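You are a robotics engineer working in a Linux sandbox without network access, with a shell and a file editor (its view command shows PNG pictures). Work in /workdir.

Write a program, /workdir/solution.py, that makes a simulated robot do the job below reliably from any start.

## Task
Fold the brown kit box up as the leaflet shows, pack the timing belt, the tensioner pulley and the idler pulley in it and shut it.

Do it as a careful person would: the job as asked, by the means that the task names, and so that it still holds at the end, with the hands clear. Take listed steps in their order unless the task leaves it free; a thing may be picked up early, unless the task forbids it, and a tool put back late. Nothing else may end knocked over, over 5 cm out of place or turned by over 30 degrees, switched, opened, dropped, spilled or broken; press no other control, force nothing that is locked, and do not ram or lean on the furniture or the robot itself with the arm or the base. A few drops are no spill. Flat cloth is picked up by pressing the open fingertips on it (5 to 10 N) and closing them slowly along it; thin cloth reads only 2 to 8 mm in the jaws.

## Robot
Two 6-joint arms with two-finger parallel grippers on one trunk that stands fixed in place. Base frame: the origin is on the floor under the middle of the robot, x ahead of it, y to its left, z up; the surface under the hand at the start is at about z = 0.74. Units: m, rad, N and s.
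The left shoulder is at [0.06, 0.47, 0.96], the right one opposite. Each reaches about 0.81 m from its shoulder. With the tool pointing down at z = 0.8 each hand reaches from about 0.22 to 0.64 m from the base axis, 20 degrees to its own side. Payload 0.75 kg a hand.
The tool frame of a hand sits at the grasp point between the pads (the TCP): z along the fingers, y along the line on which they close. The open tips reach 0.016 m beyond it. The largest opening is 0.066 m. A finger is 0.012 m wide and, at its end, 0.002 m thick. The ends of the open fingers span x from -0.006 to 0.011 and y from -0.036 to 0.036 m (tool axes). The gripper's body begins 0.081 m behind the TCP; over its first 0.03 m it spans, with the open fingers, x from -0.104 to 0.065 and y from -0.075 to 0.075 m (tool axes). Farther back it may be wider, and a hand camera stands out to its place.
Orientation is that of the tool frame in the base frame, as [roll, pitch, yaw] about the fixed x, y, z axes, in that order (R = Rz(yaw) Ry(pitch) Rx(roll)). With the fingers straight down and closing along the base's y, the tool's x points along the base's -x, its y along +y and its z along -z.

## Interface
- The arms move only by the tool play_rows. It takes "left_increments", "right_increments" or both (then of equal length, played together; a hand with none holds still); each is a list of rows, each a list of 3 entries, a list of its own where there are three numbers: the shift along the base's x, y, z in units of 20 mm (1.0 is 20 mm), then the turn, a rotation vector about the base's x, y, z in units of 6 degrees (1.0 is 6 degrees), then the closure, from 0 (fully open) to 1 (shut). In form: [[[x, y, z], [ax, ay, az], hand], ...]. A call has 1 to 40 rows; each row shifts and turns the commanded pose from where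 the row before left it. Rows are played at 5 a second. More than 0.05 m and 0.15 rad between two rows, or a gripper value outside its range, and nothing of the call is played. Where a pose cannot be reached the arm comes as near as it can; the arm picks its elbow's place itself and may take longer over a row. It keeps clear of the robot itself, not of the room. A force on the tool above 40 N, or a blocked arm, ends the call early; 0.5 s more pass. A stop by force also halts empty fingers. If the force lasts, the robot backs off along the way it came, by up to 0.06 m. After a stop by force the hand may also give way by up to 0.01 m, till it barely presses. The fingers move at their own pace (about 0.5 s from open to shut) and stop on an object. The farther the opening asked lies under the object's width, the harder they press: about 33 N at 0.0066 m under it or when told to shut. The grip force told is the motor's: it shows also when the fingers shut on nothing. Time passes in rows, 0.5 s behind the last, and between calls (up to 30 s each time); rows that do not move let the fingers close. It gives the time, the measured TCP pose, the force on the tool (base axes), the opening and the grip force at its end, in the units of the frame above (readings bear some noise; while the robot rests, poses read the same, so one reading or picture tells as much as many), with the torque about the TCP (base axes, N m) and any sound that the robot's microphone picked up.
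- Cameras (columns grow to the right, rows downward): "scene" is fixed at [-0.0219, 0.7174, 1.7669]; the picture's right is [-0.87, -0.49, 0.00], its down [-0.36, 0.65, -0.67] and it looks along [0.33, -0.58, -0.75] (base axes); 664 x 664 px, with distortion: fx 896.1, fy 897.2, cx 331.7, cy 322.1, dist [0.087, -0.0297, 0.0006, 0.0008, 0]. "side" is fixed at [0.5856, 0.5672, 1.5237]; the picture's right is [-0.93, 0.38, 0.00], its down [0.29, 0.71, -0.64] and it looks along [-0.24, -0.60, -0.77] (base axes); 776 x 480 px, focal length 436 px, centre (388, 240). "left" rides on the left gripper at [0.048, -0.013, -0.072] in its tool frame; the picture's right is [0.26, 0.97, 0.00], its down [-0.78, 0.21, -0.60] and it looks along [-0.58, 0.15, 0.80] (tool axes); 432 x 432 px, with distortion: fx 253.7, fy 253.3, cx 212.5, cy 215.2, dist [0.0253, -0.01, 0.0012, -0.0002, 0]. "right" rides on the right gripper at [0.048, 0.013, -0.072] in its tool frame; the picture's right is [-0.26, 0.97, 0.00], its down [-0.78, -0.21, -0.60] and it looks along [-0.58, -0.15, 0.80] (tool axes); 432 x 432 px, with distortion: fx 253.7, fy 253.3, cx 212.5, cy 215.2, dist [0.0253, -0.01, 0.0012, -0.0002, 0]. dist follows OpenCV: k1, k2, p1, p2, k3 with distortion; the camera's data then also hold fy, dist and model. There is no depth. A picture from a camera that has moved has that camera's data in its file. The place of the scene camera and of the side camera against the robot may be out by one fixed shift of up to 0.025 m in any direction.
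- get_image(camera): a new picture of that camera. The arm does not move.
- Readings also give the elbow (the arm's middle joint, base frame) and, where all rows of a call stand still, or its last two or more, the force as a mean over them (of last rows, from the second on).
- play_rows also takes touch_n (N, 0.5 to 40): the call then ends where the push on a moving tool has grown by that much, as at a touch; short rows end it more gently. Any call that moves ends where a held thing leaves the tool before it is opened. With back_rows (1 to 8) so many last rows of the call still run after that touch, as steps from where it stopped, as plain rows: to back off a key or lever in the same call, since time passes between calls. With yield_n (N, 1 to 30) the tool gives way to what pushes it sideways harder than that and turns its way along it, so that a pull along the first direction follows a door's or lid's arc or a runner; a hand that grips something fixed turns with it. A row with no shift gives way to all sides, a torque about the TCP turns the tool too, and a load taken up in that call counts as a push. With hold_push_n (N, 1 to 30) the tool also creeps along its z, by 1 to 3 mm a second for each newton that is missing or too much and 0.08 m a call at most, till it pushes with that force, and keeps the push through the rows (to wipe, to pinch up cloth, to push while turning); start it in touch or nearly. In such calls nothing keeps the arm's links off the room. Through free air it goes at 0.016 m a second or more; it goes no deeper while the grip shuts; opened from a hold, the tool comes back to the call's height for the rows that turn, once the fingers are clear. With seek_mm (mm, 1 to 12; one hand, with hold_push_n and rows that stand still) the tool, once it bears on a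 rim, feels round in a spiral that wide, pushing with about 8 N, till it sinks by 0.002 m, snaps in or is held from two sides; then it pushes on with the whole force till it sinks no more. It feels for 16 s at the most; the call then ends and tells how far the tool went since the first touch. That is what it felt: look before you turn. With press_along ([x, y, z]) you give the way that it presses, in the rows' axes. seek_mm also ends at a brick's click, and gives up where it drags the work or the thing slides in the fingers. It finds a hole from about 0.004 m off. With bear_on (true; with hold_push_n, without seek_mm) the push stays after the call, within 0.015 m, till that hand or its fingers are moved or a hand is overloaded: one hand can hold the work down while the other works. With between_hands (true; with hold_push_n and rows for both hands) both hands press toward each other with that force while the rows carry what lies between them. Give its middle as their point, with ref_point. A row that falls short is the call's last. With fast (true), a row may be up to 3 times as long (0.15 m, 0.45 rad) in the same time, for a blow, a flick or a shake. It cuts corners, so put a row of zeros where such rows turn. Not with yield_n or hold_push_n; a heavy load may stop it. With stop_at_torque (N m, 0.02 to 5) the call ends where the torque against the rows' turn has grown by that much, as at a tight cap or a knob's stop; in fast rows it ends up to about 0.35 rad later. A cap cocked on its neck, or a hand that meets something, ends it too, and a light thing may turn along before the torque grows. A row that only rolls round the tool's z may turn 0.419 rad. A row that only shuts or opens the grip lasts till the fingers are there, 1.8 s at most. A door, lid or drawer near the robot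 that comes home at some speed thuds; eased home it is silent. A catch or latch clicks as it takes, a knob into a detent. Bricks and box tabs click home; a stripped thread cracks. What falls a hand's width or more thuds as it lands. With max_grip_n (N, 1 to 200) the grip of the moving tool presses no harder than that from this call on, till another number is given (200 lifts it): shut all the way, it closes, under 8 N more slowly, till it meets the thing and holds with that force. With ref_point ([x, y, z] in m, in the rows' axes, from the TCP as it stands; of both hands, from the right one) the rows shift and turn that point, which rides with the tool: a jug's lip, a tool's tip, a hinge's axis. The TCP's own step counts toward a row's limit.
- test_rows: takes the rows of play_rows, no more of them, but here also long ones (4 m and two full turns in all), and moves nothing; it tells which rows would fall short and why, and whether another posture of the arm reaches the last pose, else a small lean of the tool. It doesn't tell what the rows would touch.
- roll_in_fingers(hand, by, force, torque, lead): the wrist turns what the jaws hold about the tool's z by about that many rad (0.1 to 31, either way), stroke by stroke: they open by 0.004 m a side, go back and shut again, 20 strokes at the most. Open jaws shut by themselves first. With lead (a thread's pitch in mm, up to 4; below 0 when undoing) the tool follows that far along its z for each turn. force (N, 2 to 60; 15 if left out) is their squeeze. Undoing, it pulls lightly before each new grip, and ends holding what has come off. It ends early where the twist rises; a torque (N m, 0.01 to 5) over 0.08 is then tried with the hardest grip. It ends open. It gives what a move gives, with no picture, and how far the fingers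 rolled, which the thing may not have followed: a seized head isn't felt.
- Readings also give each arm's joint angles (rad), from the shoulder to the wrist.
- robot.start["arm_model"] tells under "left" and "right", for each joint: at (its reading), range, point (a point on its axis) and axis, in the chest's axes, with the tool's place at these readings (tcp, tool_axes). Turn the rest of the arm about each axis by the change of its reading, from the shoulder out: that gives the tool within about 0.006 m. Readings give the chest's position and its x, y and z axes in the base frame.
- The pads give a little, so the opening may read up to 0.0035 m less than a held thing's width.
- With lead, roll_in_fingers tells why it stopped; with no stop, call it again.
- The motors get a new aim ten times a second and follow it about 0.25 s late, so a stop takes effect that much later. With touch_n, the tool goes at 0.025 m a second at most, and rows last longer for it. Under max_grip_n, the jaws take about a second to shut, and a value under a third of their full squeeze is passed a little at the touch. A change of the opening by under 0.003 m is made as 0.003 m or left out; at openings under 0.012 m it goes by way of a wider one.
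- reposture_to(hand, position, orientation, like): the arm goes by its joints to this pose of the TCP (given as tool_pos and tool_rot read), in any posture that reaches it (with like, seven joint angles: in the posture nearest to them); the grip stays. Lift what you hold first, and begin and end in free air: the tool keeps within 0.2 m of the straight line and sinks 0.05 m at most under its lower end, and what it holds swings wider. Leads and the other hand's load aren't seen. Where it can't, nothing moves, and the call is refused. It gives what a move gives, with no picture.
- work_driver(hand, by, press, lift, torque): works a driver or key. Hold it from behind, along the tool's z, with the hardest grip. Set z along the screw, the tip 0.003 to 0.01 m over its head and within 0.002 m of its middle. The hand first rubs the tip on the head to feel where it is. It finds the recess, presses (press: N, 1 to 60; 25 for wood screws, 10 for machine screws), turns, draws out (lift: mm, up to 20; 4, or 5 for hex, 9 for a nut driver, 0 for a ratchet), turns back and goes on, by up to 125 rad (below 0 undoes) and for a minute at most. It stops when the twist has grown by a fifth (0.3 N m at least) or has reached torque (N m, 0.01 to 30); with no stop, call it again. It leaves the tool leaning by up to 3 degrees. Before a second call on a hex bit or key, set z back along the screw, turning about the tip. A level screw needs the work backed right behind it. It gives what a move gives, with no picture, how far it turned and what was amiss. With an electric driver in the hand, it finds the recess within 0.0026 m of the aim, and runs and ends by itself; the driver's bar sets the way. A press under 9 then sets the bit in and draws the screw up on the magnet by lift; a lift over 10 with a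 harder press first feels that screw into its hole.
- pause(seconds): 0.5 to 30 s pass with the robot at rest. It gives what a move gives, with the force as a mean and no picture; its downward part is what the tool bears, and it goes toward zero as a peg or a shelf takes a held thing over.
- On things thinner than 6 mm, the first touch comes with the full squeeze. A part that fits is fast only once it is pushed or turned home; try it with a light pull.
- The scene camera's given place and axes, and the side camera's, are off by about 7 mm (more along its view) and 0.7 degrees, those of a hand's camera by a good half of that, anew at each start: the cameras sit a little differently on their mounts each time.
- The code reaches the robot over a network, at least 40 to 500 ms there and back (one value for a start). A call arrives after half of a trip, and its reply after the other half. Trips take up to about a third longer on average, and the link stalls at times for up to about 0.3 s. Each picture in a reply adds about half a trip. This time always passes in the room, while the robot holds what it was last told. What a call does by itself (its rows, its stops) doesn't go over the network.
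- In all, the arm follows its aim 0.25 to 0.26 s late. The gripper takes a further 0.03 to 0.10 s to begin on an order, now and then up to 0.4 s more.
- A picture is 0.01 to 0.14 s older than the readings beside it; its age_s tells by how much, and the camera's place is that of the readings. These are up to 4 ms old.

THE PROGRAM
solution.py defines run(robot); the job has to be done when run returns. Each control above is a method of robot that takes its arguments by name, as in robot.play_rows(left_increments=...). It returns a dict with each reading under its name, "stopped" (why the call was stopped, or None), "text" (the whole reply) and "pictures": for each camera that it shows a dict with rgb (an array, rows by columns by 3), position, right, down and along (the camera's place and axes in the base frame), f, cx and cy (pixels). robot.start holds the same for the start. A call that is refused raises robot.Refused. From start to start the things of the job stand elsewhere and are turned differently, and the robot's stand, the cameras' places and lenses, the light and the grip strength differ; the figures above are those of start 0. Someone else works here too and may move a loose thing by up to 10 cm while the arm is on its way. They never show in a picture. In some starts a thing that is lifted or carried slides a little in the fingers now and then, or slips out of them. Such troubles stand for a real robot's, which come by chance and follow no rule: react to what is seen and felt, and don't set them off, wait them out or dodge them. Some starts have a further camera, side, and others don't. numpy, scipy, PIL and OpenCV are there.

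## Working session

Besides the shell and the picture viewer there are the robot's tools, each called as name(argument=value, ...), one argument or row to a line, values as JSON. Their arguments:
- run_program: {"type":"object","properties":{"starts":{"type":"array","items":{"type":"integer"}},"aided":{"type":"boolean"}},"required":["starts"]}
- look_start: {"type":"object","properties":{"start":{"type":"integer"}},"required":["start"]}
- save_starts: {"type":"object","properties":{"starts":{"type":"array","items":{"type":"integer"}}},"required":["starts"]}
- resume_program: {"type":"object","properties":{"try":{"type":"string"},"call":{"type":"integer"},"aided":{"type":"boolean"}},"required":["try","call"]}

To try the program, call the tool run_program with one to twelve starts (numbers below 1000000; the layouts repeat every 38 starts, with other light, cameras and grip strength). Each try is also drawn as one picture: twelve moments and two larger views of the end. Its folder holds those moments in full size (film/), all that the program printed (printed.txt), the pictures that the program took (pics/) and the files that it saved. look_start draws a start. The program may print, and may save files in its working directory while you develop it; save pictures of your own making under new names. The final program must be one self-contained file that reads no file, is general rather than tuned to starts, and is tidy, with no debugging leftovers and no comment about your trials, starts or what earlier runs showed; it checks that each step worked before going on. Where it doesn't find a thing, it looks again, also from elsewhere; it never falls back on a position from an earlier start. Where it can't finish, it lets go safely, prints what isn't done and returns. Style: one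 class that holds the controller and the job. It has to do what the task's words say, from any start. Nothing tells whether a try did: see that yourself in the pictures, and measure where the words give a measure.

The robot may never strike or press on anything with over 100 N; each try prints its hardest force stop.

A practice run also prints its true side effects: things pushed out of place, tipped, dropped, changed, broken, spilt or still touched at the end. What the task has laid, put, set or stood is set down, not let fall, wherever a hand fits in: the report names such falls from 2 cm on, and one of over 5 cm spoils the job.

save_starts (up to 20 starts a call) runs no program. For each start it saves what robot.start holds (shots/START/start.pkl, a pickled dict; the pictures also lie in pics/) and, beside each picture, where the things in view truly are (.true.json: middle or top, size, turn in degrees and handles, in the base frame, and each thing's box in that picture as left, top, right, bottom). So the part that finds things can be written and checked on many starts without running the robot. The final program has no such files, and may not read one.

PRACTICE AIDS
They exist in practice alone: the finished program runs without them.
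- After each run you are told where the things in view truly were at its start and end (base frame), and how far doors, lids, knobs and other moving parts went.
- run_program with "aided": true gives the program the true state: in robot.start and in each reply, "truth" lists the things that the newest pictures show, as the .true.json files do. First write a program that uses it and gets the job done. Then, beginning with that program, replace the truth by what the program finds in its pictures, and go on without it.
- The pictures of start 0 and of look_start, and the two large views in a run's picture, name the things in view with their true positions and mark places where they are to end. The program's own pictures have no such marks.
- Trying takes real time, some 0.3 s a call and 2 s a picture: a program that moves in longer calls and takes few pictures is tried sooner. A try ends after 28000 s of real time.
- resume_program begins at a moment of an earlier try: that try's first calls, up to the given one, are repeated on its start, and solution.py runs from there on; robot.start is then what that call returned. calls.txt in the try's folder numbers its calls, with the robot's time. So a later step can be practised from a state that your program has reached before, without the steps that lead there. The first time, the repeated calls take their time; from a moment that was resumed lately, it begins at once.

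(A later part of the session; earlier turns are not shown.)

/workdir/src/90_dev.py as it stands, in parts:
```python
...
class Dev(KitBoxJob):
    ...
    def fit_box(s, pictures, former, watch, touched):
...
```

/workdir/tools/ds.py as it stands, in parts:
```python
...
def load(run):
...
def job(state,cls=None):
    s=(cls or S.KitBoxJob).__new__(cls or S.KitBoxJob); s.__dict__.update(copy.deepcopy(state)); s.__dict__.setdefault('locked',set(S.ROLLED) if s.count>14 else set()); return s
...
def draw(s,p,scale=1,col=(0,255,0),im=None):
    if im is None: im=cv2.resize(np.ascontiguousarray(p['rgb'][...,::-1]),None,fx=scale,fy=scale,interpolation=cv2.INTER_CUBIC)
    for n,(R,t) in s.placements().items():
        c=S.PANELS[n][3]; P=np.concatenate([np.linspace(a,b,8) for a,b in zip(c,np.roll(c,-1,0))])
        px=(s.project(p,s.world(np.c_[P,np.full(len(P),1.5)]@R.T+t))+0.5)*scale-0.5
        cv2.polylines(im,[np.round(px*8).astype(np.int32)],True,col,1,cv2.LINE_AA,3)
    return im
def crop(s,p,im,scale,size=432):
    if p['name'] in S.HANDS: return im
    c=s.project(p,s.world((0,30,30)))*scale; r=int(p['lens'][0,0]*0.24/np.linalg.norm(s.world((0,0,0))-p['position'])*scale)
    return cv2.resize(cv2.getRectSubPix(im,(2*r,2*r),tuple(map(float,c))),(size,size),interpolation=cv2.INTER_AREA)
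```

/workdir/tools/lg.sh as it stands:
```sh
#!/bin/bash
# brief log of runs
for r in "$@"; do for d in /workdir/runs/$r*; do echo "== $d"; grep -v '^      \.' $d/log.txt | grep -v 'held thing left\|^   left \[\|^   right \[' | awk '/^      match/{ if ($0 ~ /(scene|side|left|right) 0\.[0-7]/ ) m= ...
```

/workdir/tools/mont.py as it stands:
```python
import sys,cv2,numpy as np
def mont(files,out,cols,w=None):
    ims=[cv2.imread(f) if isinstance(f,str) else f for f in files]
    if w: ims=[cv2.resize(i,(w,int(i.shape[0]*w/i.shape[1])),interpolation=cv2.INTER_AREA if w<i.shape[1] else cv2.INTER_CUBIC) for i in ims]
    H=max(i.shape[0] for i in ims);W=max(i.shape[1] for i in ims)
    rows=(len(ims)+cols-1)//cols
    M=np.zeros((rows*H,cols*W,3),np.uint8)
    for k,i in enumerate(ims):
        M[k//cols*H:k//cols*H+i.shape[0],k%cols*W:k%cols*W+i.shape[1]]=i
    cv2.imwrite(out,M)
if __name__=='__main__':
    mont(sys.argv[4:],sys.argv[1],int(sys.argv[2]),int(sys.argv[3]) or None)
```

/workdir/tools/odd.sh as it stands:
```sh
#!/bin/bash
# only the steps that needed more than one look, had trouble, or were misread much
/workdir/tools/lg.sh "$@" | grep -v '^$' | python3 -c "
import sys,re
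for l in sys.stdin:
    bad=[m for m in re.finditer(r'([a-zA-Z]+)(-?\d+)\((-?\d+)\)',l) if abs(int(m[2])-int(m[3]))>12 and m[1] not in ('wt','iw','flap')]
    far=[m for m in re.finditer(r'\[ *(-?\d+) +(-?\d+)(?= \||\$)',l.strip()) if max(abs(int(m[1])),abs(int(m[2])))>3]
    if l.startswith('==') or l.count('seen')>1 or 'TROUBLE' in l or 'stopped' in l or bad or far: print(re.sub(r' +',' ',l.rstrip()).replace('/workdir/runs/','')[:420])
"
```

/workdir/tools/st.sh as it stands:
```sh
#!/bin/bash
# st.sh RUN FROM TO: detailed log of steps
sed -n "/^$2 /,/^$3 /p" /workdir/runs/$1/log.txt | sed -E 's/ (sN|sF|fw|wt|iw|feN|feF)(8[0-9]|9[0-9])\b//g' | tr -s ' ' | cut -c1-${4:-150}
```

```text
truly, at the end (base frame, m): brown kit box middle [0.398, -0.006, 0.741], turned -178.0 degrees; timing belt middle [0.393, 0.023, 0.754], turned 2.0 degrees; brown kit box inside top [0.398, -0.008, 0.743], turned -178.0 degrees; tensioner pulley middle [0.357, -0.044, 0.754], turned -84.0 degrees; idler pulley middle [0.437, -0.04, 0.754], turned -158.0 degrees; brown kit box wall top middle [0.395, 0.082, 0.79], turned to 81.3 degrees (shut 90.0, open 0.0); brown kit box front wall middle [0.394, 0.086, 0.766], turned to 89.5 degrees (shut 90.0, open 0.0); brown kit box inner wall middle [0.395, 0.079, 0.767], turned to 97.7 degrees (shut 90.0, open 0.0); brown kit box lid flap middle [0.395, 0.075, 0.765], turned to 88.5 degrees (shut 90.0, open 0.0); brown kit box right front ear middle [0.327, 0.08, 0.766], turned to 89.6 degrees (shut 90.0, open 0.0); brown kit box left front ear middle [0.462, 0.085, 0.766], turned to 89.6 degrees (shut 90.0, open 0.0); brown kit box lid middle [0.398, -0.011, 0.787], turned to 91.7 degrees (shut 90.0, open 0.0); brown kit box right lid wing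 middle [0.307, -0.012, 0.768], turned to 91.9 degrees (shut 90.0, open 0.0); brown kit box right side middle [0.301, -0.01, 0.766], turned to 90.0 degrees (shut 90.0, open 0.0); brown kit box left lid wing middle [0.489, -0.005, 0.768], turned to 91.8 degrees (shut 90.0, open 0.0); brown kit box left side middle [0.495, -0.003, 0.766], turned to 89.3 degrees (shut 90.0, open 0.0)
truly, parts that move: brown kit box right side turns from 90 (shut) to 0 (open) degrees: 0 at the start, 0 to 160.4 on the way, 90 at the end; brown kit box right front ear turns from 90 (shut) to 0 (open) degrees: -0 at the start, -77.4 to 140.3 on the way, 89.6 at the end; brown kit box front wall turns from 90 (shut) to 0 (open) degrees: -0 at the start, -0 to 90.6 on the way, 89.5 at the end; brown kit box lid flap turns from 90 (shut) to 0 (open) degrees: 0 at the start, -4.1 to 111.5 on the way, 88.5 at the end; brown kit box wall top turns from 90 (shut) to 0 (open) degrees: -0 at the start, -0 to 98.2 on the way, 81.3 at the end; brown kit box inner wall turns from 90 (shut) to 0 (open) degrees: 0 at the start, 0 to 109.8 on the way, 97.7 at the end; brown kit box right back ear turns from 90 (shut) to 0 (open) degrees: 0 at the start, -77.3 to 143.8 on the way, 89.6 at the end; brown kit box lid turns from 90 (shut) to 0 (open) degrees: 0 at the start, -1.1 to 91.7 on the way, 91.7 at the end
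The box is folded, packed and shut.
steps 26

start 601: the program ran to its end; ended at 1295 s after 476 calls; force stops 0; side effects: none; picture: runs/075_start601/film.png
truly, at the start (base frame, m): brown kit box middle [0.454, -0.068, 0.741], turned -6.0 degrees; timing belt middle [0.425, 0.416, 0.751], turned 10.0 degrees; brown kit box inside top [0.454, -0.067, 0.743], turned -6.0 degrees; tensioner pulley middle [0.566, -0.381, 0.751], turned -123.0 degrees; idler pulley middle [0.348, -0.396, 0.751], turned -105.0 degrees; brown kit box inner wall middle [0.435, -0.237, 0.741], turned to 0.0 degrees (shut 90.0, open 0.0); brown kit box left back ear middle [0.347, 0.06, 0.741], turned to 0.0 degrees (shut 90.0, open 0.0); brown kit box wall top middle [0.438, -0.211, 0.741], turned to -0.0 degrees (shut 90.0, open 0.0); brown kit box front wall middle [0.441, -0.183, 0.741], turned to -0.0 degrees (shut 90.0, open 0.0); brown kit box left lid wing middle [0.37, 0.172, 0.741], turned to 0.0 degrees (shut 90.0, open 0.0); brown kit box right front ear middle [0.561, -0.198, 0.741], turned to -0.0 degrees (shut 90.0, open 0.0); brown kit box back wall middle [0.467, 0.047, 0.741], turned to -0.0 degrees (shut 90.0, open 0.0); brown kit box left side middle [0.334, -0.055, 0.741], turned to 0.0 degrees (shut 90.0, open 0.0); brown kit box lid middle [0.479, 0.157, 0.741], turned to 0.0 degrees (shut 90.0, open 0.0); brown kit box left front ear middle [0.321, -0.171, 0.741], turned to -0.0 degrees (shut 90.0, open 0.0); brown kit box right side middle [0.574, -0.082, 0.741], turned to 0.0 degrees (shut 90.0, open 0.0)
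truly, at the end (base frame, m): brown kit box middle [0.398, 0.005, 0.741], turned -2.0 degrees; timing belt middle [0.399, 0.041, 0.754], turned -2.0 degrees; brown kit box inside top [0.398, 0.007, 0.743], turned -2.0 degrees; tensioner pulley middle [0.356, -0.025, 0.754], turned -44.0 degrees; idler pulley middle [0.435, -0.028, 0.754], turned -30.0 degrees; brown kit box wall top middle [0.394, -0.084, 0.79], turned to 82.3 degrees (shut 90.0, open 0.0); brown kit box front wall middle [0.394, -0.087, 0.766], turned to 89.4 degrees (shut 90.0, open 0.0); brown kit box inner wall middle [0.394, -0.08, 0.767], turned to 96.8 degrees (shut 90.0, open 0.0); brown kit box lid flap middle [0.394, -0.076, 0.766], turned to 88.9 degrees (shut 90.0, open 0.0); brown kit box left front ear middle [0.326, -0.081, 0.766], turned to 89.6 degrees (shut 90.0, open 0.0); brown kit box right front ear middle [0.461, -0.086, 0.766], turned to 89.6 degrees (shut 90.0, open 0.0); brown kit box lid middle [0.398, 0.01, 0.788], turned to 91.3 degrees (shut 90.0, open 0.0); brown kit box left lid wing middle [0.307, 0.011, 0.769], turned to 93.9 degrees (shut 90.0, open 0.0); brown kit box left side middle [0.301, 0.009, 0.766], turned to 89.7 degrees (shut 90.0, open 0.0); brown kit box right lid wing middle [0.488, 0.003, 0.769], turned to 93.1 degrees (shut 90.0, open 0.0); brown kit box right side middle [0.494, 0.001, 0.766], turned to 89.3 degrees (shut 90.0, open 0.0)
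truly, parts that move: brown kit box inner wall turns from 90 (shut) to 0 (open) degrees: 0 at the start, 0 to 109.1 on the way, 96.8 at the end; brown kit box left back ear turns from 90 (shut) to 0 (open) degrees: 0 at the start, -73.6 to 142.4 on the way, 89.6 at the end; brown kit box wall top turns from 90 (shut) to 0 (open) degrees: -0 at the start, -0 to 98.1 on the way, 82.3 at the end; brown kit box front wall turns from 90 (shut) to 0 (open) degrees: -0 at the start, -0 to 90.6 on the way, 89.4 at the end; brown kit box left lid wing turns from 90 (shut) to 0 (open) degrees: 0 at the start, -0.3 to 160.7 on the way, 93.9 at the end; brown kit box right front ear turns from 90 (shut) to 0 (open) degrees: -0 at the start, -22.8 to 139.6 on the way, 89.6 at the end; brown kit box back wall turns from 90 (shut) to 0 (open) degrees: -0 at the start, -0.3 to 90.5 on the way, 90 at the end; brown kit box left side turns from 90 (shut) to 0 (open) degrees: 0 at the start, 0 to 159.3 on the way, 89.7 at the end
The box is folded, packed and shut.
steps 26

start 604: the program ran to its end; ended at 1198 s after 496 calls; force stops 0; side effects: none; picture: runs/075_start604/film.png
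truly, at the start (base frame, m): brown kit box middle [0.424, -0.199, 0.741], turned 12.0 degrees; timing belt middle [0.448, 0.366, 0.751], turned 127.0 degrees; brown kit box inside top [0.423, -0.198, 0.743], turned 12.0 degrees; tensioner pulley middle [0.529, -0.491, 0.751], turned 116.0 degrees; idler pulley middle [0.432, -0.442, 0.751], turned -100.0 degrees; brown kit box left front ear middle [0.331, -0.34, 0.741], turned to -0.0 degrees (shut 90.0, open 0.0); brown kit box left lid wing middle [0.266, 0.001, 0.741], turned to 0.0 degrees (shut 90.0, open 0.0); brown kit box left side middle [0.306, -0.225, 0.741], turned to 0.0 degrees (shut 90.0, open 0.0); brown kit box left back ear middle [0.281, -0.112, 0.741], turned to 0.0 degrees (shut 90.0, open 0.0); brown kit box lid middle [0.375, 0.022, 0.741], turned to 0.0 degrees (shut 90.0, open 0.0); brown kit box front wall middle [0.449, -0.312, 0.741], turned to -0.0 degrees (shut 90.0, open 0.0); brown kit box wall top middle [0.455, -0.339, 0.741], turned to -0.0 degrees (shut 90.0, open 0.0); brown kit box back wall middle [0.399, -0.086, 0.741], turned to -0.0 degrees (shut 90.0, open 0.0); brown kit box inner wall middle [0.46, -0.365, 0.741], turned to 0.0 degrees (shut 90.0, open 0.0); brown kit box lid flap middle [0.353, 0.125, 0.741], turned to 0.0 degrees (shut 90.0, open 0.0); brown kit box right lid wing middle [0.483, 0.049, 0.741], turned to 0.0 degrees (shut 90.0, open 0.0)
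truly, at the end (base frame, m): brown kit box middle [0.397, -0.001, 0.741], turned -2.0 degrees; timing belt middle [0.396, 0.038, 0.754], turned 178.0 degrees; tensioner pulley middle [0.36, -0.033, 0.754], turned -153.0 degrees; idler pulley middle [0.434, -0.034, 0.754], turned -17.0 degrees; brown kit box wall top middle [0.394, -0.09, 0.79], turned to 81.4 degrees (shut 90.0, open 0.0); brown kit box front wall middle [0.393, -0.093, 0.766], turned to 89.5 degrees (shut 90.0, open 0.0); brown kit box inner wall middle [0.394, -0.086, 0.767], turned to 97.6 degrees (shut 90.0, open 0.0); brown kit box lid flap middle [0.394, -0.082, 0.766], turned to 88.8 degrees (shut 90.0, open 0.0); brown kit box left front ear middle [0.327, -0.087, 0.765], turned to 89.6 degrees (shut 90.0, open 0.0); brown kit box lid middle [0.397, 0.004, 0.787], turned to 91.4 degrees (shut 90.0, open 0.0); brown kit box left lid wing middle [0.306, 0.004, 0.769], turned to 93.8 degrees (shut 90.0, open 0.0); brown kit box left side middle [0.301, 0.002, 0.766], turned to 90.3 degrees (shut 90.0, open 0.0); brown kit box right lid wing middle [0.489, -0.002, 0.769], turned to 89.6 degrees (shut 90.0, open 0.0); brown kit box right side middle [0.494, -0.005, 0.766], turned to 89.3 degrees (shut 90.0, open 0.0); brown kit box back wall middle [0.4, 0.09, 0.766], turned to 89.9 degrees (shut 90.0, open 0.0); brown kit box left back ear middle [0.331, 0.09, 0.765], turned to 89.6 degrees (shut 90.0, open 0.0)
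truly, parts that move: brown kit box left front ear turns from 90 (shut) to 0 (open) degrees: -0 at the start, -72.8 to 139.5 on the way, 89.6 at the end; brown kit box left lid wing turns from 90 (shut) to 0 (open) degrees: 0 at the start, 0 to 160.5 on the way, 93.8 at the end; brown kit box left side turns from 90 (shut) to 0 (open) degrees: 0 at the start, 0 to 159 on the way, 90.3 at the end; brown kit box left back ear turns from 90 (shut) to 0 (open) degrees: 0 at the start, -72.8 to 147.8 on the way, 89.6 at the end; brown kit box lid turns from 90 (shut) to 0 (open) degrees: 0 at the start, -1.1 to 91.4 on the way, 91.4 at the end; brown kit box front wall turns from 90 (shut) to 0 (open) degrees: -0 at the start, -0 to 90.6 on the way, 89.5 at the end; brown kit box wall top turns from 90 (shut) to 0 (open) degrees: -0 at the start, -0 to 98.3 on the way, 81.4 at the end; brown kit box back wall turns from 90 (shut) to 0 (open) degrees: -0 at the start, -0.4 to 90.5 on the way, 89.9 at the end
The box is folded, packed and shut.
steps 26

start 608: the program ran to its end; ended at 1194 s after 567 calls; force stops 0; side effects: none; picture: runs/075_start608/film.png
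truly, at the start (base frame, m): brown kit box middle [0.476, 0.014, 0.741], turned -170.0 degrees; timing belt middle [0.411, 0.346, 0.751], turned -13.0 degrees; brown kit box inside top [0.476, 0.013, 0.743], turned -170.0 degrees; tensioner pulley middle [0.405, -0.452, 0.751], turned 7.0 degrees; idler pulley middle [0.509, -0.429, 0.751], turned -142.0 degrees; brown kit box right front ear middle [0.336, 0.108, 0.741], turned to -0.0 degrees (shut 90.0, open 0.0); brown kit box right side middle [0.357, -0.008, 0.741], turned to 0.0 degrees (shut 90.0, open 0.0); brown kit box front wall middle [0.455, 0.128, 0.741], turned to -0.0 degrees (shut 90.0, open 0.0); brown kit box wall top middle [0.45, 0.155, 0.741], turned to -0.0 degrees (shut 90.0, open 0.0); brown kit box inner wall middle [0.445, 0.182, 0.741], turned to 0.0 degrees (shut 90.0, open 0.0); brown kit box right lid wing middle [0.409, -0.231, 0.741], turned to 0.0 degrees (shut 90.0, open 0.0); brown kit box lid flap middle [0.536, -0.313, 0.741], turned to 0.0 degrees (shut 90.0, open 0.0); brown kit box lid middle [0.517, -0.208, 0.741], turned to 0.0 degrees (shut 90.0, open 0.0); brown kit box right back ear middle [0.379, -0.121, 0.741], turned to 0.0 degrees (shut 90.0, open 0.0); brown kit box left front ear middle [0.573, 0.152, 0.741], turned to -0.0 degrees (shut 90.0, open 0.0); brown kit box back wall middle [0.497, -0.1, 0.741], turned to -0.0 degrees (shut 90.0, open 0.0)
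truly, at the end (base frame, m): brown kit box middle [0.404, -0.003, 0.741], turned -178.0 degrees; timing belt middle [0.404, 0.027, 0.754], turned 1.0 degrees; brown kit box inside top [0.404, -0.005, 0.743], turned -178.0 degrees; tensioner pulley middle [0.366, -0.04, 0.754], turned 33.0 degrees; idler pulley middle [0.443, -0.036, 0.754], turned -54.0 degrees; brown kit box wall top middle [0.4, 0.085, 0.79], turned to 81.0 degrees (shut 90.0, open 0.0); brown kit box front wall middle [0.4, 0.089, 0.766], turned to 89.5 degrees (shut 90.0, open 0.0); brown kit box inner wall middle [0.4, 0.082, 0.767], turned to 98.0 degrees (shut 90.0, open 0.0); brown kit box lid flap middle [0.401, 0.078, 0.763], turned to 88.0 degrees (shut 90.0, open 0.0); brown kit box right front ear middle [0.333, 0.083, 0.765], turned to 89.6 degrees (shut 90.0, open 0.0); brown kit box left front ear middle [0.468, 0.088, 0.766], turned to 89.6 degrees (shut 90.0, open 0.0); brown kit box lid middle [0.404, -0.008, 0.786], turned to 92.2 degrees (shut 90.0, open 0.0); brown kit box right lid wing middle [0.313, -0.009, 0.767], turned to 93.5 degrees (shut 90.0, open 0.0); brown kit box right side middle [0.308, -0.007, 0.766], turned to 90.3 degrees (shut 90.0, open 0.0); brown kit box left lid wing middle [0.495, -0.002, 0.767], turned to 92.0 degrees (shut 90.0, open 0.0); brown kit box left side middle [0.501, 0.001, 0.766], turned to 89.4 degrees (shut 90.0, open 0.0)
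truly, parts that move: brown kit box right front ear turns from 90 (shut) to 0 (open) degrees: -0 at the start, -76.8 to 139.5 on the way, 89.6 at the end; brown kit box right side turns from 90 (shut) to 0 (open) degrees: 0 at the start, 0 to 160.2 on the way, 90.3 at the end; brown kit box front wall turns from 90 (shut) to 0 (open) degrees: -0 at the start, -0 to 90.6 on the way, 89.5 at the end; brown kit box wall top turns from 90 (shut) to 0 (open) degrees: -0 at the start, -0 to 98.4 on the way, 81 at the end; brown kit box inner wall turns from 90 (shut) to 0 (open) degrees: 0 at the start, 0 to 109.2 on the way, 98 at the end; brown kit box right lid wing turns from 90 (shut) to 0 (open) degrees: 0 at the start, 0 to 158.4 on the way, 93.5 at the end; brown kit box lid flap turns from 90 (shut) to 0 (open) degrees: 0 at the start, -5 to 111.7 on the way, 88 at the end; brown kit box lid turns from 90 (shut) to 0 (open) degrees: 0 at the start, -1.1 to 92.2 on the way, 92.2 at the end
Trouble on the way to pack the tensioner pulley: the tensioner pulley is no longer where it was.
Trouble on the way to pack the tensioner pulley: the tensioner pulley isn't in the jaws.
The box is folded, packed and shut.
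steps 26

start 612: the program ran to its end; ended at 641 s after 260 calls; force stops 0; side effects: none; picture: runs/075_start612/film.png
truly, at the start (base frame, m): brown kit box middle [0.396, -0.035, 0.741], turned -1.0 degrees; timing belt middle [0.674, 0.403, 0.751], turned -91.0 degrees; brown kit box inside top [0.396, -0.033, 0.743], turned -1.0 degrees; tensioner pulley middle [0.603, -0.294, 0.751], turned -123.0 degrees; idler pulley middle [0.453, -0.418, 0.751], turned -69.0 degrees; brown kit box inner wall middle [0.393, -0.205, 0.741], turned to 0.0 degrees (shut 90.0, open 0.0); brown kit box wall top middle [0.393, -0.178, 0.741], turned to -0.0 degrees (shut 90.0, open 0.0); brown kit box front wall middle [0.394, -0.151, 0.741], turned to -0.0 degrees (shut 90.0, open 0.0); brown kit box left back ear middle [0.277, 0.082, 0.741], turned to 0.0 degrees (shut 90.0, open 0.0); brown kit box left side middle [0.275, -0.033, 0.741], turned to 0.0 degrees (shut 90.0, open 0.0); brown kit box right front ear middle [0.514, -0.155, 0.741], turned to -0.0 degrees (shut 90.0, open 0.0); brown kit box left front ear middle [0.273, -0.15, 0.741], turned to -0.0 degrees (shut 90.0, open 0.0); brown kit box back wall middle [0.398, 0.081, 0.741], turned to -0.0 degrees (shut 90.0, open 0.0); brown kit box left lid wing middle [0.289, 0.196, 0.741], turned to 0.0 degrees (shut 90.0, open 0.0); brown kit box lid middle [0.4, 0.191, 0.741], turned to 0.0 degrees (shut 90.0, open 0.0); brown kit box right side middle [0.516, -0.037, 0.741], turned to 0.0 degrees (shut 90.0, open 0.0)
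truly, at the end (base frame, m): brown kit box middle [0.421, -0.099, 0.742], turned 0.0 degrees; timing belt middle [0.575, 0.409, 0.751], turned -1.0 degrees; brown kit box inside top [0.421, -0.098, 0.743], turned 0.0 degrees; tensioner pulley middle [0.569, -0.414, 0.751], turned -141.0 degrees; idler pulley middle [0.453, -0.418, 0.751], turned -69.0 degrees; brown kit box inner wall middle [0.42, -0.27, 0.742], turned to -0.0 degrees (shut 90.0, open 0.0); brown kit box wall top middle [0.42, -0.243, 0.742], turned to 0.0 degrees (shut 90.0, open 0.0); brown kit box lid flap middle [0.423, 0.233, 0.742], turned to 0.0 degrees (shut 90.0, open 0.0); brown kit box left front ear middle [0.351, -0.192, 0.768], turned to 80.1 degrees (shut 90.0, open 0.0); brown kit box front wall middle [0.42, -0.215, 0.742], turned to 0.0 degrees (shut 90.0, open 0.0); brown kit box right front ear middle [0.494, -0.193, 0.772], turned to 80.3 degrees (shut 90.0, open 0.0); brown kit box left lid wing middle [0.311, 0.131, 0.742], turned to 0.0 degrees (shut 90.0, open 0.0); brown kit box lid middle [0.422, 0.127, 0.741], turned to 0.0 degrees (shut 90.0, open 0.0); brown kit box left side middle [0.322, -0.099, 0.766], turned to 85.7 degrees (shut 90.0, open 0.0)
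truly, parts that move: brown kit box inner wall turns from 90 (shut) to 0 (open) degrees: 0 at the start, 0 to 0 on the way, -0 at the end; brown kit box wall top turns from 90 (shut) to 0 (open) degrees: -0 at the start, -0 to -0 on the way, 0 at the end; brown kit box front wall turns from 90 (shut) to 0 (open) degrees: -0 at the start, -0 to -0 on the way, 0 at the end; brown kit box left back ear turns from 90 (shut) to 0 (open) degrees: 0 at the start, -53.6 to 0 on the way, -28.9 at the end; brown kit box left side turns from 90 (shut) to 0 (open) degrees: 0 at the start, 0 to 155.5 on the way, 85.7 at the end; brown kit box right front ear turns from 90 (shut) to 0 (open) degrees: -0 at the start, -21.3 to 139.3 on the way, 80.3 at the end; brown kit box left front ear turns from 90 (shut) to 0 (open) degrees: -0 at the start, -62.3 to 139.9 on the way, 80.1 at the end; brown kit box back wall turns from 90 (shut) to 0 (open) degrees: -0 at the start, -0 to 0.1 on the way, -0 at the end
Gave up: could not fold the far back ear. Not done: folding the sides, ears and front wall; folding the back wall, wings and flap; packing the parts; shutting the lid.
steps 13

start 615: the program ran to its end; ended at 1216 s after 501 calls; force stops 0; side effects: none; picture: runs/075_start615/film.png
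truly, at the start (base frame, m): brown kit box middle [0.451, 0.035, 0.741], turned -6.0 degrees; timing belt middle [0.524, 0.504, 0.751], turned -153.0 degrees; brown kit box inside top [0.451, 0.037, 0.743], turned -6.0 degrees; tensioner pulley middle [0.493, -0.288, 0.751], turned 147.0 degrees; idler pulley middle [0.549, -0.434, 0.751], turned -54.0 degrees; brown kit box left back ear middle [0.343, 0.162, 0.741], turned to 0.0 degrees (shut 90.0, open 0.0); brown kit box back wall middle [0.463, 0.15, 0.741], turned to -0.0 degrees (shut 90.0, open 0.0); brown kit box left side middle [0.331, 0.048, 0.741], turned to 0.0 degrees (shut 90.0, open 0.0); brown kit box left lid wing middle [0.365, 0.275, 0.741], turned to 0.0 degrees (shut 90.0, open 0.0); brown kit box lid middle [0.475, 0.26, 0.741], turned to 0.0 degrees (shut 90.0, open 0.0); brown kit box right back ear middle [0.583, 0.137, 0.741], turned to 0.0 degrees (shut 90.0, open 0.0); brown kit box right side middle [0.571, 0.022, 0.741], turned to 0.0 degrees (shut 90.0, open 0.0); brown kit box left front ear middle [0.319, -0.069, 0.741], turned to -0.0 degrees (shut 90.0, open 0.0); brown kit box right lid wing middle [0.585, 0.252, 0.741], turned to 0.0 degrees (shut 90.0, open 0.0); brown kit box front wall middle [0.439, -0.08, 0.741], turned to -0.0 degrees (shut 90.0, open 0.0); brown kit box inner wall middle [0.433, -0.134, 0.741], turned to 0.0 degrees (shut 90.0, open 0.0)
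truly, at the end (base frame, m): brown kit box middle [0.399, 0.006, 0.741], turned -2.0 degrees; timing belt middle [0.401, 0.041, 0.754], turned 178.0 degrees; brown kit box inside top [0.4, 0.008, 0.743], turned -2.0 degrees; tensioner pulley middle [0.359, -0.023, 0.754], turned -157.0 degrees; idler pulley middle [0.437, -0.024, 0.754], turned 30.0 degrees; brown kit box wall top middle [0.397, -0.083, 0.79], turned to 82.1 degrees (shut 90.0, open 0.0); brown kit box front wall middle [0.397, -0.086, 0.766], turned to 89.5 degrees (shut 90.0, open 0.0); brown kit box inner wall middle [0.397, -0.079, 0.767], turned to 97.0 degrees (shut 90.0, open 0.0); brown kit box lid flap middle [0.397, -0.075, 0.765], turned to 88.5 degrees (shut 90.0, open 0.0); brown kit box left front ear middle [0.33, -0.08, 0.765], turned to 89.6 degrees (shut 90.0, open 0.0); brown kit box right front ear middle [0.464, -0.085, 0.766], turned to 89.6 degrees (shut 90.0, open 0.0); brown kit box lid middle [0.4, 0.011, 0.787], turned to 91.7 degrees (shut 90.0, open 0.0); brown kit box left lid wing middle [0.309, 0.011, 0.768], turned to 94.5 degrees (shut 90.0, open 0.0); brown kit box left side middle [0.303, 0.009, 0.766], turned to 90.3 degrees (shut 90.0, open 0.0); brown kit box right lid wing middle [0.492, 0.005, 0.768], turned to 89.5 degrees (shut 90.0, open 0.0); brown kit box right side middle [0.496, 0.003, 0.766], turned to 89.3 degrees (shut 90.0, open 0.0)
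truly, parts that move: brown kit box left back ear turns from 90 (shut) to 0 (open) degrees: 0 at the start, -75.8 to 148.2 on the way, 89.6 at the end; brown kit box back wall turns from 90 (shut) to 0 (open) degrees: -0 at the start, -0.5 to 90.5 on the way, 90 at the end; brown kit box left side turns from 90 (shut) to 0 (open) degrees: 0 at the start, 0 to 159.9 on the way, 90.3 at the end; brown kit box left lid wing turns from 90 (shut) to 0 (open) degrees: 0 at the start, 0 to 159.4 on the way, 94.5 at the end; brown kit box lid turns from 90 (shut) to 0 (open) degrees: 0 at the start, -1.4 to 91.7 on the way, 91.7 at the end; brown kit box right back ear turns from 90 (shut) to 0 (open) degrees: 0 at the start, -13.3 to 152.7 on the way, 89.6 at the end; brown kit box right side turns from 90 (shut) to 0 (open) degrees: 0 at the start, 0 to 140.9 on the way, 89.3 at the end; brown kit box left front ear turns from 90 (shut) to 0 (open) degrees: -0 at the start, -76.1 to 139.6 on the way, 89.6 at the end
The box is folded, packed and shut.
steps 26

start 620: the program ran to its end; ended at 1089 s after 487 calls; force stops 0; side effects: none; picture: runs/075_start620/film.png
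truly, at the start (base frame, m): brown kit box middle [0.428, -0.091, 0.741], turned 8.0 degrees; timing belt middle [0.449, 0.417, 0.751], turned -124.0 degrees; brown kit box inside top [0.428, -0.09, 0.743], turned 8.0 degrees; tensioner pulley middle [0.518, -0.346, 0.751], turned 107.0 degrees; idler pulley middle [0.482, -0.466, 0.751], turned -140.0 degrees; brown kit box left front ear middle [0.325, -0.224, 0.741], turned to -0.0 degrees (shut 90.0, open 0.0); brown kit box left back ear middle [0.293, 0.006, 0.741], turned to 0.0 degrees (shut 90.0, open 0.0); brown kit box back wall middle [0.412, 0.023, 0.741], turned to -0.0 degrees (shut 90.0, open 0.0); brown kit box inner wall middle [0.452, -0.26, 0.741], turned to 0.0 degrees (shut 90.0, open 0.0); brown kit box wall top middle [0.448, -0.233, 0.741], turned to -0.0 degrees (shut 90.0, open 0.0); brown kit box left lid wing middle [0.287, 0.121, 0.741], turned to 0.0 degrees (shut 90.0, open 0.0); brown kit box lid middle [0.397, 0.133, 0.741], turned to 0.0 degrees (shut 90.0, open 0.0); brown kit box front wall middle [0.444, -0.206, 0.741], turned to -0.0 degrees (shut 90.0, open 0.0); brown kit box left side middle [0.309, -0.108, 0.741], turned to 0.0 degrees (shut 90.0, open 0.0); brown kit box right back ear middle [0.532, 0.039, 0.741], turned to 0.0 degrees (shut 90.0, open 0.0); brown kit box right lid wing middle [0.506, 0.151, 0.741], turned to 0.0 degrees (shut 90.0, open 0.0)
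truly, at the end (base frame, m): brown kit box middle [0.393, 0.005, 0.741], turned -3.0 degrees; timing belt middle [0.394, 0.042, 0.754], turned 177.0 degrees; brown kit box inside top [0.393, 0.007, 0.743], turned -3.0 degrees; tensioner pulley middle [0.352, -0.021, 0.754], turned 172.0 degrees; idler pulley middle [0.431, -0.025, 0.754], turned -54.0 degrees; brown kit box wall top middle [0.389, -0.083, 0.79], turned to 81.9 degrees (shut 90.0, open 0.0); brown kit box front wall middle [0.389, -0.087, 0.766], turned to 89.5 degrees (shut 90.0, open 0.0); brown kit box inner wall middle [0.389, -0.08, 0.767], turned to 97.2 degrees (shut 90.0, open 0.0); brown kit box lid flap middle [0.389, -0.076, 0.766], turned to 89.0 degrees (shut 90.0, open 0.0); brown kit box left front ear middle [0.322, -0.08, 0.765], turned to 89.6 degrees (shut 90.0, open 0.0); brown kit box right front ear middle [0.456, -0.087, 0.766], turned to 89.6 degrees (shut 90.0, open 0.0); brown kit box lid middle [0.394, 0.01, 0.788], turned to 91.2 degrees (shut 90.0, open 0.0); brown kit box left lid wing middle [0.303, 0.012, 0.769], turned to 93.6 degrees (shut 90.0, open 0.0); brown kit box left side middle [0.297, 0.01, 0.766], turned to 90.4 degrees (shut 90.0, open 0.0); brown kit box right lid wing middle [0.485, 0.002, 0.769], turned to 91.2 degrees (shut 90.0, open 0.0); brown kit box right side middle [0.49, 0.0, 0.766], turned to 89.2 degrees (shut 90.0, open 0.0)
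truly, parts that move: brown kit box left front ear turns from 90 (shut) to 0 (open) degrees: -0 at the start, -75.3 to 139.1 on the way, 89.6 at the end; brown kit box left back ear turns from 90 (shut) to 0 (open) degrees: 0 at the start, -75.3 to 146.6 on the way, 89.6 at the end; brown kit box back wall turns from 90 (shut) to 0 (open) degrees: -0 at the start, -0.8 to 90.5 on the way, 90 at the end; brown kit box inner wall turns from 90 (shut) to 0 (open) degrees: 0 at the start, 0 to 109.1 on the way, 97.2 at the end; brown kit box wall top turns from 90 (shut) to 0 (open) degrees: -0 at the start, -0 to 98.2 on the way, 81.9 at the end; brown kit box left lid wing turns from 90 (shut) to 0 (open) degrees: 0 at the start, 0 to 158 on the way, 93.6 at the end; brown kit box lid turns from 90 (shut) to 0 (open) degrees: 0 at the start, -1.1 to 91.2 on the way, 91.2 at the end; brown kit box front wall turns from 90 (shut) to 0 (open) degrees: -0 at the start, -0 to 90.6 on the way, 89.5 at the end
The box is folded, packed and shut.
steps 26
```

```bash
cd /workdir && tools/odd.sh 075 | cut -c1-380; echo; tools/st.sh runs/075_start612 11 13 220 | tail -45
```

```text
== 075_start218
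13 sweep_ear[1] t=575 | seen [0 3 0] sF77 beF137(89) [-1 -1
14 sweep_ear[-1] t=610 | seen [0 0 0] sN89 beN84 beF137(89) [-1 -1
15 lift_front[] t=636 | seen [7 5 0] fw19 beF125(89) [-1 -1
16 lock_front t=673 | >> heard: click, click | seen [3 0 0] fw90 wt93(80) iw98 feN97(90) sF90 feF98(90) beF125(89) [-2 -1
== 075_start555
2 clear_bench t=69 | low pulley:right:0.73 | TROUBLE the timing belt isn't in the jaws ['clear_bench:1395', 'set_aside:1387', 'transfer:1326'] | seen [0 0 0] [0 0 | low pulley:right:0.71 | seen [0 0 0] [0 0
== 075_start562
3 <lambda> t=147 | seen [-5 -2 4] [1 1 | seen [ 1 -3 1] [1 2
8 pick_up_ear[1] t=369 | seen [0 0 0] feF-0 [-1 1 | seen [0 0 0] feF26 [0 2
== 075_start564
2 clear_bench t=82 | low pulley:right:0.00 pulley:scene:0.00 pulley:right:0.76 belt:left:0.59 | TROUBLE the timing belt is no longer where it was ['clear_bench:1395', 'set_aside:1387', 'transfer:1319'] | seen [0 0 0] [-1 1 | low pulley:right:0.00 pulley:scene:0.24 pulley:right:0.76 | seen [0 0 0] [0 1
19 turn_wing[1] t=852 | seen [-1 8 0] bw47(40) lid-2(4) beF96 wF85(80) [-1 -7
20 pinch_wing[1] t=900 | seen [-5 4 2] bw47(39) lid-2(7) wN74(80) wF84(80) [-1 -3 | seen [-4 0 1] bw47(41) lid-2(7) wN74(80) beF90 wF100(94) [0 1
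23 pack timing belt t=1108 | TROUBLE the timing belt isn't in the jaws ['pack:1425', 'put_in:1405', 'transfer:1326'] | seen [ 0 -1 0] bw45(38) lid-2(7) [0 0 | seen [0 0 0] bw45(38) lid-2(7) [0 0
== 075_start593
2 clear_bench t=74 | low pulley:right:0.42 pulley:right:0.57 | TROUBLE the idler pulley is no longer where it was ['clear_bench:1395', 'set_aside:1387', 'transfer:1319'] | seen [0 0 0] [0 0 | low pulley:right:0.40 pulley:right:0.00 | TROUBLE the idler pulley is no longer where it was ['clear_bench:1395', 'set_aside:1387', 'transfer:1319'] | seen [0 0 0] [0 0 | low pulley:right:
== 075_start601
== 075_start604
3 <lambda> t=121 | seen [ 7 -14 4] [-1 1 | seen [2 1 1] [-2 0
10 sweep_side[1] t=404 | seen [-6 -2 -2] sF84 feF-2 beF27(-6) [-1 0
11 turn_ear[1] t=453 | seen [-1 2 1] feF80 beF27(-6) [-1 0
12 turn_ear[-1] t=493 | seen [ 1 -1 0] sN85 feN82 beF28(-6) [0 2
== 075_start608
24 pack tensioner pulley t=926 | low pulley:right:0.00 | TROUBLE the tensioner pulley is no longer where it was ['pack:1425', 'put_in:1405', 'transfer:1319'] | seen [0 0 0] bw46(38) lid-3(7) [-1 -1 | seen [1 0 0] bw43(38) lid0(7) [-1 -2 | TROUBLE the tensioner pulley isn't in the jaws ['pack:1421', 'set_aside:1387', 'transfer:1326'] | seen [ 0 -1 0] bw45(38) lid-3(7) [-1 -1 | s
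== 075_start612
13 sweep_ear[1] t=551 | seen [-1 4 0] sF79 beF58(91) [ 1 -1 | seen [0 0 0] beF56(92) [ 0 -1 | seen [0 1 0] beF56(92) [ 0 -2 | TROUBLE could not fold the far back ear ['fold_tray:1486', 'fold:1452', 'achieve:1590']
== 075_start615
3 <lambda> t=114 | seen [ 5 16 -2] [0 0 | seen [-2 -2 -1] [0 1
5 pick_up_ear[-1] t=245 | seen [ 2 -4 0] feN-30(23) [0 1 | seen [0 0 0] feN42 [0 0
== 075_start620
== 075_start87
3 <lambda> t=113 | seen [11 -7 6] [-1 1 | seen [3 1 1] [-1 2
20 pinch_wing[1] t=813 | seen [-5 1 3] bw45(39) lid-2(6) wF86 [ 1 -2 | seen [-4 2 2] bw47(41) lid-2(6) wF91 [ 0 -1
sed: can't read /workdir/runs/runs/075_start612/log.txt: No such file or directory
```

```bash
cd /workdir && cat tools/ds.py; echo ------; cat tools/tt.py; echo -----; cat tools/lg.sh; cat tools/st.sh
```

```text
import sys,pickle,numpy as np,cv2,glob,copy
sys.path.insert(0,'/workdir'); sys.path.insert(0,'/workdir/tools')
import solution as S
from mont import mont
def conv(p):
    if 'lens' not in p:
        p['lens']=K=np.array([[p['f'],0,p['cx']],[0,p.get('fy',p['f']),p['cy']],[0,0,1]])
        p['rgb']=cv2.undistort(np.ascontiguousarray(p['rgb']),K,np.zeros(5) if p.get('dist') is None else np.array(p['dist'],float)); p['position']=np.array(p['position'])
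    return p
def load(run):
    D=pickle.load(open(glob.glob(f'/workdir/runs/{run}*/pics.pkl')[0],'rb'))
    for d in D: [conv(p) for p in d['pictures']]
    if 'card_colour' not in D[0]['state']:
        d=D[0]; s=job(d['state']); s.box=d['box']; cc={}
        for p in d['pictures']:
            g=np.stack([*np.meshgrid(np.linspace(-70,70,15),np.linspace(-150,300,30)),np.zeros((30,15))],-1)
            v=s.sample(s.colours(p)[2]+2,s.project(p,s.world(g))).reshape(-1,3); v=v[v.max(1)>90]; cc[p['name']]=(np.median(np.log(v[:,0]/v[:,2])),np.median(v.max(1))) if len(v) else (0.66,150)
        for d in D: d['state']['card_colour']=cc
    return D
def job(state,cls=None):
    s=(cls or S.KitBoxJob).__new__(cls or S.KitBoxJob); s.__dict__.update(copy.deepcopy(state)); s.__dict__.setdefault('locked',set(S.ROLLED) if s.count>14 else set()); return s
def truth_job(d):
    s=job(d['state']); s.box=d['box']; s.folds.update({n:a for n,a in d['folds'].items() if np.isfinite(a)}); return s
def draw(s,p,scale=1,col=(0,255,0),im=None):
    if im is None: im=cv2.resize(np.ascontiguousarray(p['rgb'][...,::-1]),None,fx=scale,fy=scale,interpolation=cv2.INTER_CUBIC)
    for n,(R,t) in s.placements().items():
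        c=S.PANELS[n][3]; P=np.concatenate([np.linspace(a,b,8) for a,b in zip(c,np.roll(c,-1,0))])
        px=(s.project(p,s.world(np.c_[P,np.full(len(P),1.5)]@R.T+t))+0.5)*scale-0.5
        cv2.polylines(im,[np.round(px*8).astype(np.int32)],True,col,1,cv2.LINE_AA,3)
    return im
def crop(s,p,im,scale,size=432):
    if p['name'] in S.HANDS: return im
    c=s.project(p,s.world((0,30,30)))*scale; r=int(p['lens'][0,0]*0.24/np.linalg.norm(s.world((0,0,0))-p['position'])*scale)
    return cv2.resize(cv2.getRectSubPix(im,(2*r,2*r),tuple(map(float,c))),(size,size),interpolation=cv2.INTER_AREA)
------
"""tt.py run [cams=..] [i,j]: tracker against truth"""
import sys,time; sys.path.insert(0,'/workdir/tools')
from ds import *
opt=dict(a.split('=') for a in sys.argv[1:] if '=' in a)
for k in opt:
    if k.isupper(): setattr(S,k,eval(opt[k]))
tiles=[]; allp=[]; alla=[]
for run in [a for a in sys.argv[1:] if '=' not in a]:
    D=load(run); known={n:0.0 for n in S.PANELS}; K=[]
    for i,d in enumerate(D):
        w=d['watch']; d['split']=(w,d['touched']) if 'touched' in d else (w,()) if len(w)==3 and isinstance(w[0],str) else (w[:1],w[1:]); d['watch']=d['split'][0]+d['split'][1]
        for n in d['watch']: known[n]=np.nan
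        known.update({n:a for n,a in d['folds'].items() if np.isfinite(a)}); K.append(dict(known))
    for i,d in enumerate(D):
        if 'i' in opt and str(i) not in opt['i'].split(','): continue
        s=job(d['state']); src=d; T=K[i]
        if 'fail' in opt:
            if not i or not d['watch']: continue
            src=D[i-1]; T=K[i-1]; s.box=src['box']+[0.002,-0.002,0.01]
        if 'shift' in opt: r=np.random.default_rng(i); a=r.uniform(0,6.28); s.box=s.box+[0.1*np.cos(a),0.1*np.sin(a),r.uniform(-.3,.3)]
        P=[p for p in src['pictures'] if p['name'] not in opt.get('no','').split(',')]; before=dict(s.folds)
        t=time.time(); s.fit_box(P,d['former'],*d['split']); t=time.time()-t
        e=np.r_[s.local([*src['box'][:2],0.74])[:2]*-1,np.degrees(s.box[2]-src['box'][2])*s.sense]; allp.append(e)
        w=' '.join(f"{S.short(n)}{s.folds[n]:.0f}/{T[n]:.0f}" for n in d['watch']); alla+=[s.folds[n]-T[n] for n in d['watch']]
        o=' '.join(f"{S.short(n)}{s.folds[n]:.0f}/{T[n]:.0f}" for n in list(S.PANELS)[1:] if n not in d['watch'] and abs(s.folds[n]-T[n])>3.5)
        if 'q' not in opt or np.abs(e).max()>3 or any(abs(s.folds[n]-T[n])>4 for n in d['watch']): print(f"{run} {i:2d} {d['step']:16s} {t:.1f}s",e.round(1),w,'|',o)
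        if 'draw' in opt: tiles+=[crop(s,p,draw(s,p,2 if p['name'] not in S.HANDS else 1),2) for p in P]
print('pose mean',np.mean(allp,0).round(1),'sd',np.std(allp,0).round(1),'angles median',np.nanmedian(np.abs(alla)).round(1),'max',np.nanmax(np.abs(alla)).round(1))
if tiles: mont(tiles,'/workdir/v/a.png',4,432)
-----
#!/bin/bash
# brief log of runs
for r in "$@"; do for d in /workdir/runs/$r*; do echo "== $d"; grep -v '^      \.' $d/log.txt | grep -v 'held thing left\|^   left \[\|^   right \[' | awk '/^      match/{ if ($0 ~ /(scene|side|left|right) 0\.[0-7]/ ) m=m" "$(3)":"$(4)":"$(5); next} {if(m){print "      low"m; m=""} print}' | cut -c1-150 | awk '/^[0-9]/{printf "\n%s",$0; next}{sub(/^ +/," | "); printf "%s",$0}'; echo; done; done
#!/bin/bash
# st.sh RUN FROM TO: detailed log of steps
sed -n "/^$2 /,/^$3 /p" /workdir/runs/$1/log.txt | sed -E 's/ (sN|sF|fw|wt|iw|feN|feF)(8[0-9]|9[0-9])\b//g' | tr -s ' ' | cut -c1-${4:-150}
```

```bash
cd /workdir && python3 - <<'EOF'
import sys; sys.path.insert(0,'tools')
from ds import *
tiles=[]
for run,steps in (('075_start612',('13',)),('075_start218',('13',)),('075_start604',('10',))):
    D=load(run)
    d=[d for d in D if d['step'].split()[0] in steps][0]
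    s=job(d['state']); s.fit_box(d['pictures'],d['former'],d['watch'],d['touched'])
    for p in d['pictures']:
        sc=2 if p['name'] not in S.HANDS else 1
        tiles+=[crop(s,p,cv2.resize(np.ascontiguousarray(p['rgb'][...,::-1]),None,fx=sc,fy=sc),2),crop(s,p,draw(s,p,sc),2)]
    print(run,[p['name'] for p in d['pictures']])
mont(tiles,'/workdir/v/a.png',4,432)
EOF
```

```text
075_start612 ['left', 'scene']
075_start218 ['right', 'scene']
075_start604 ['right', 'scene']
```

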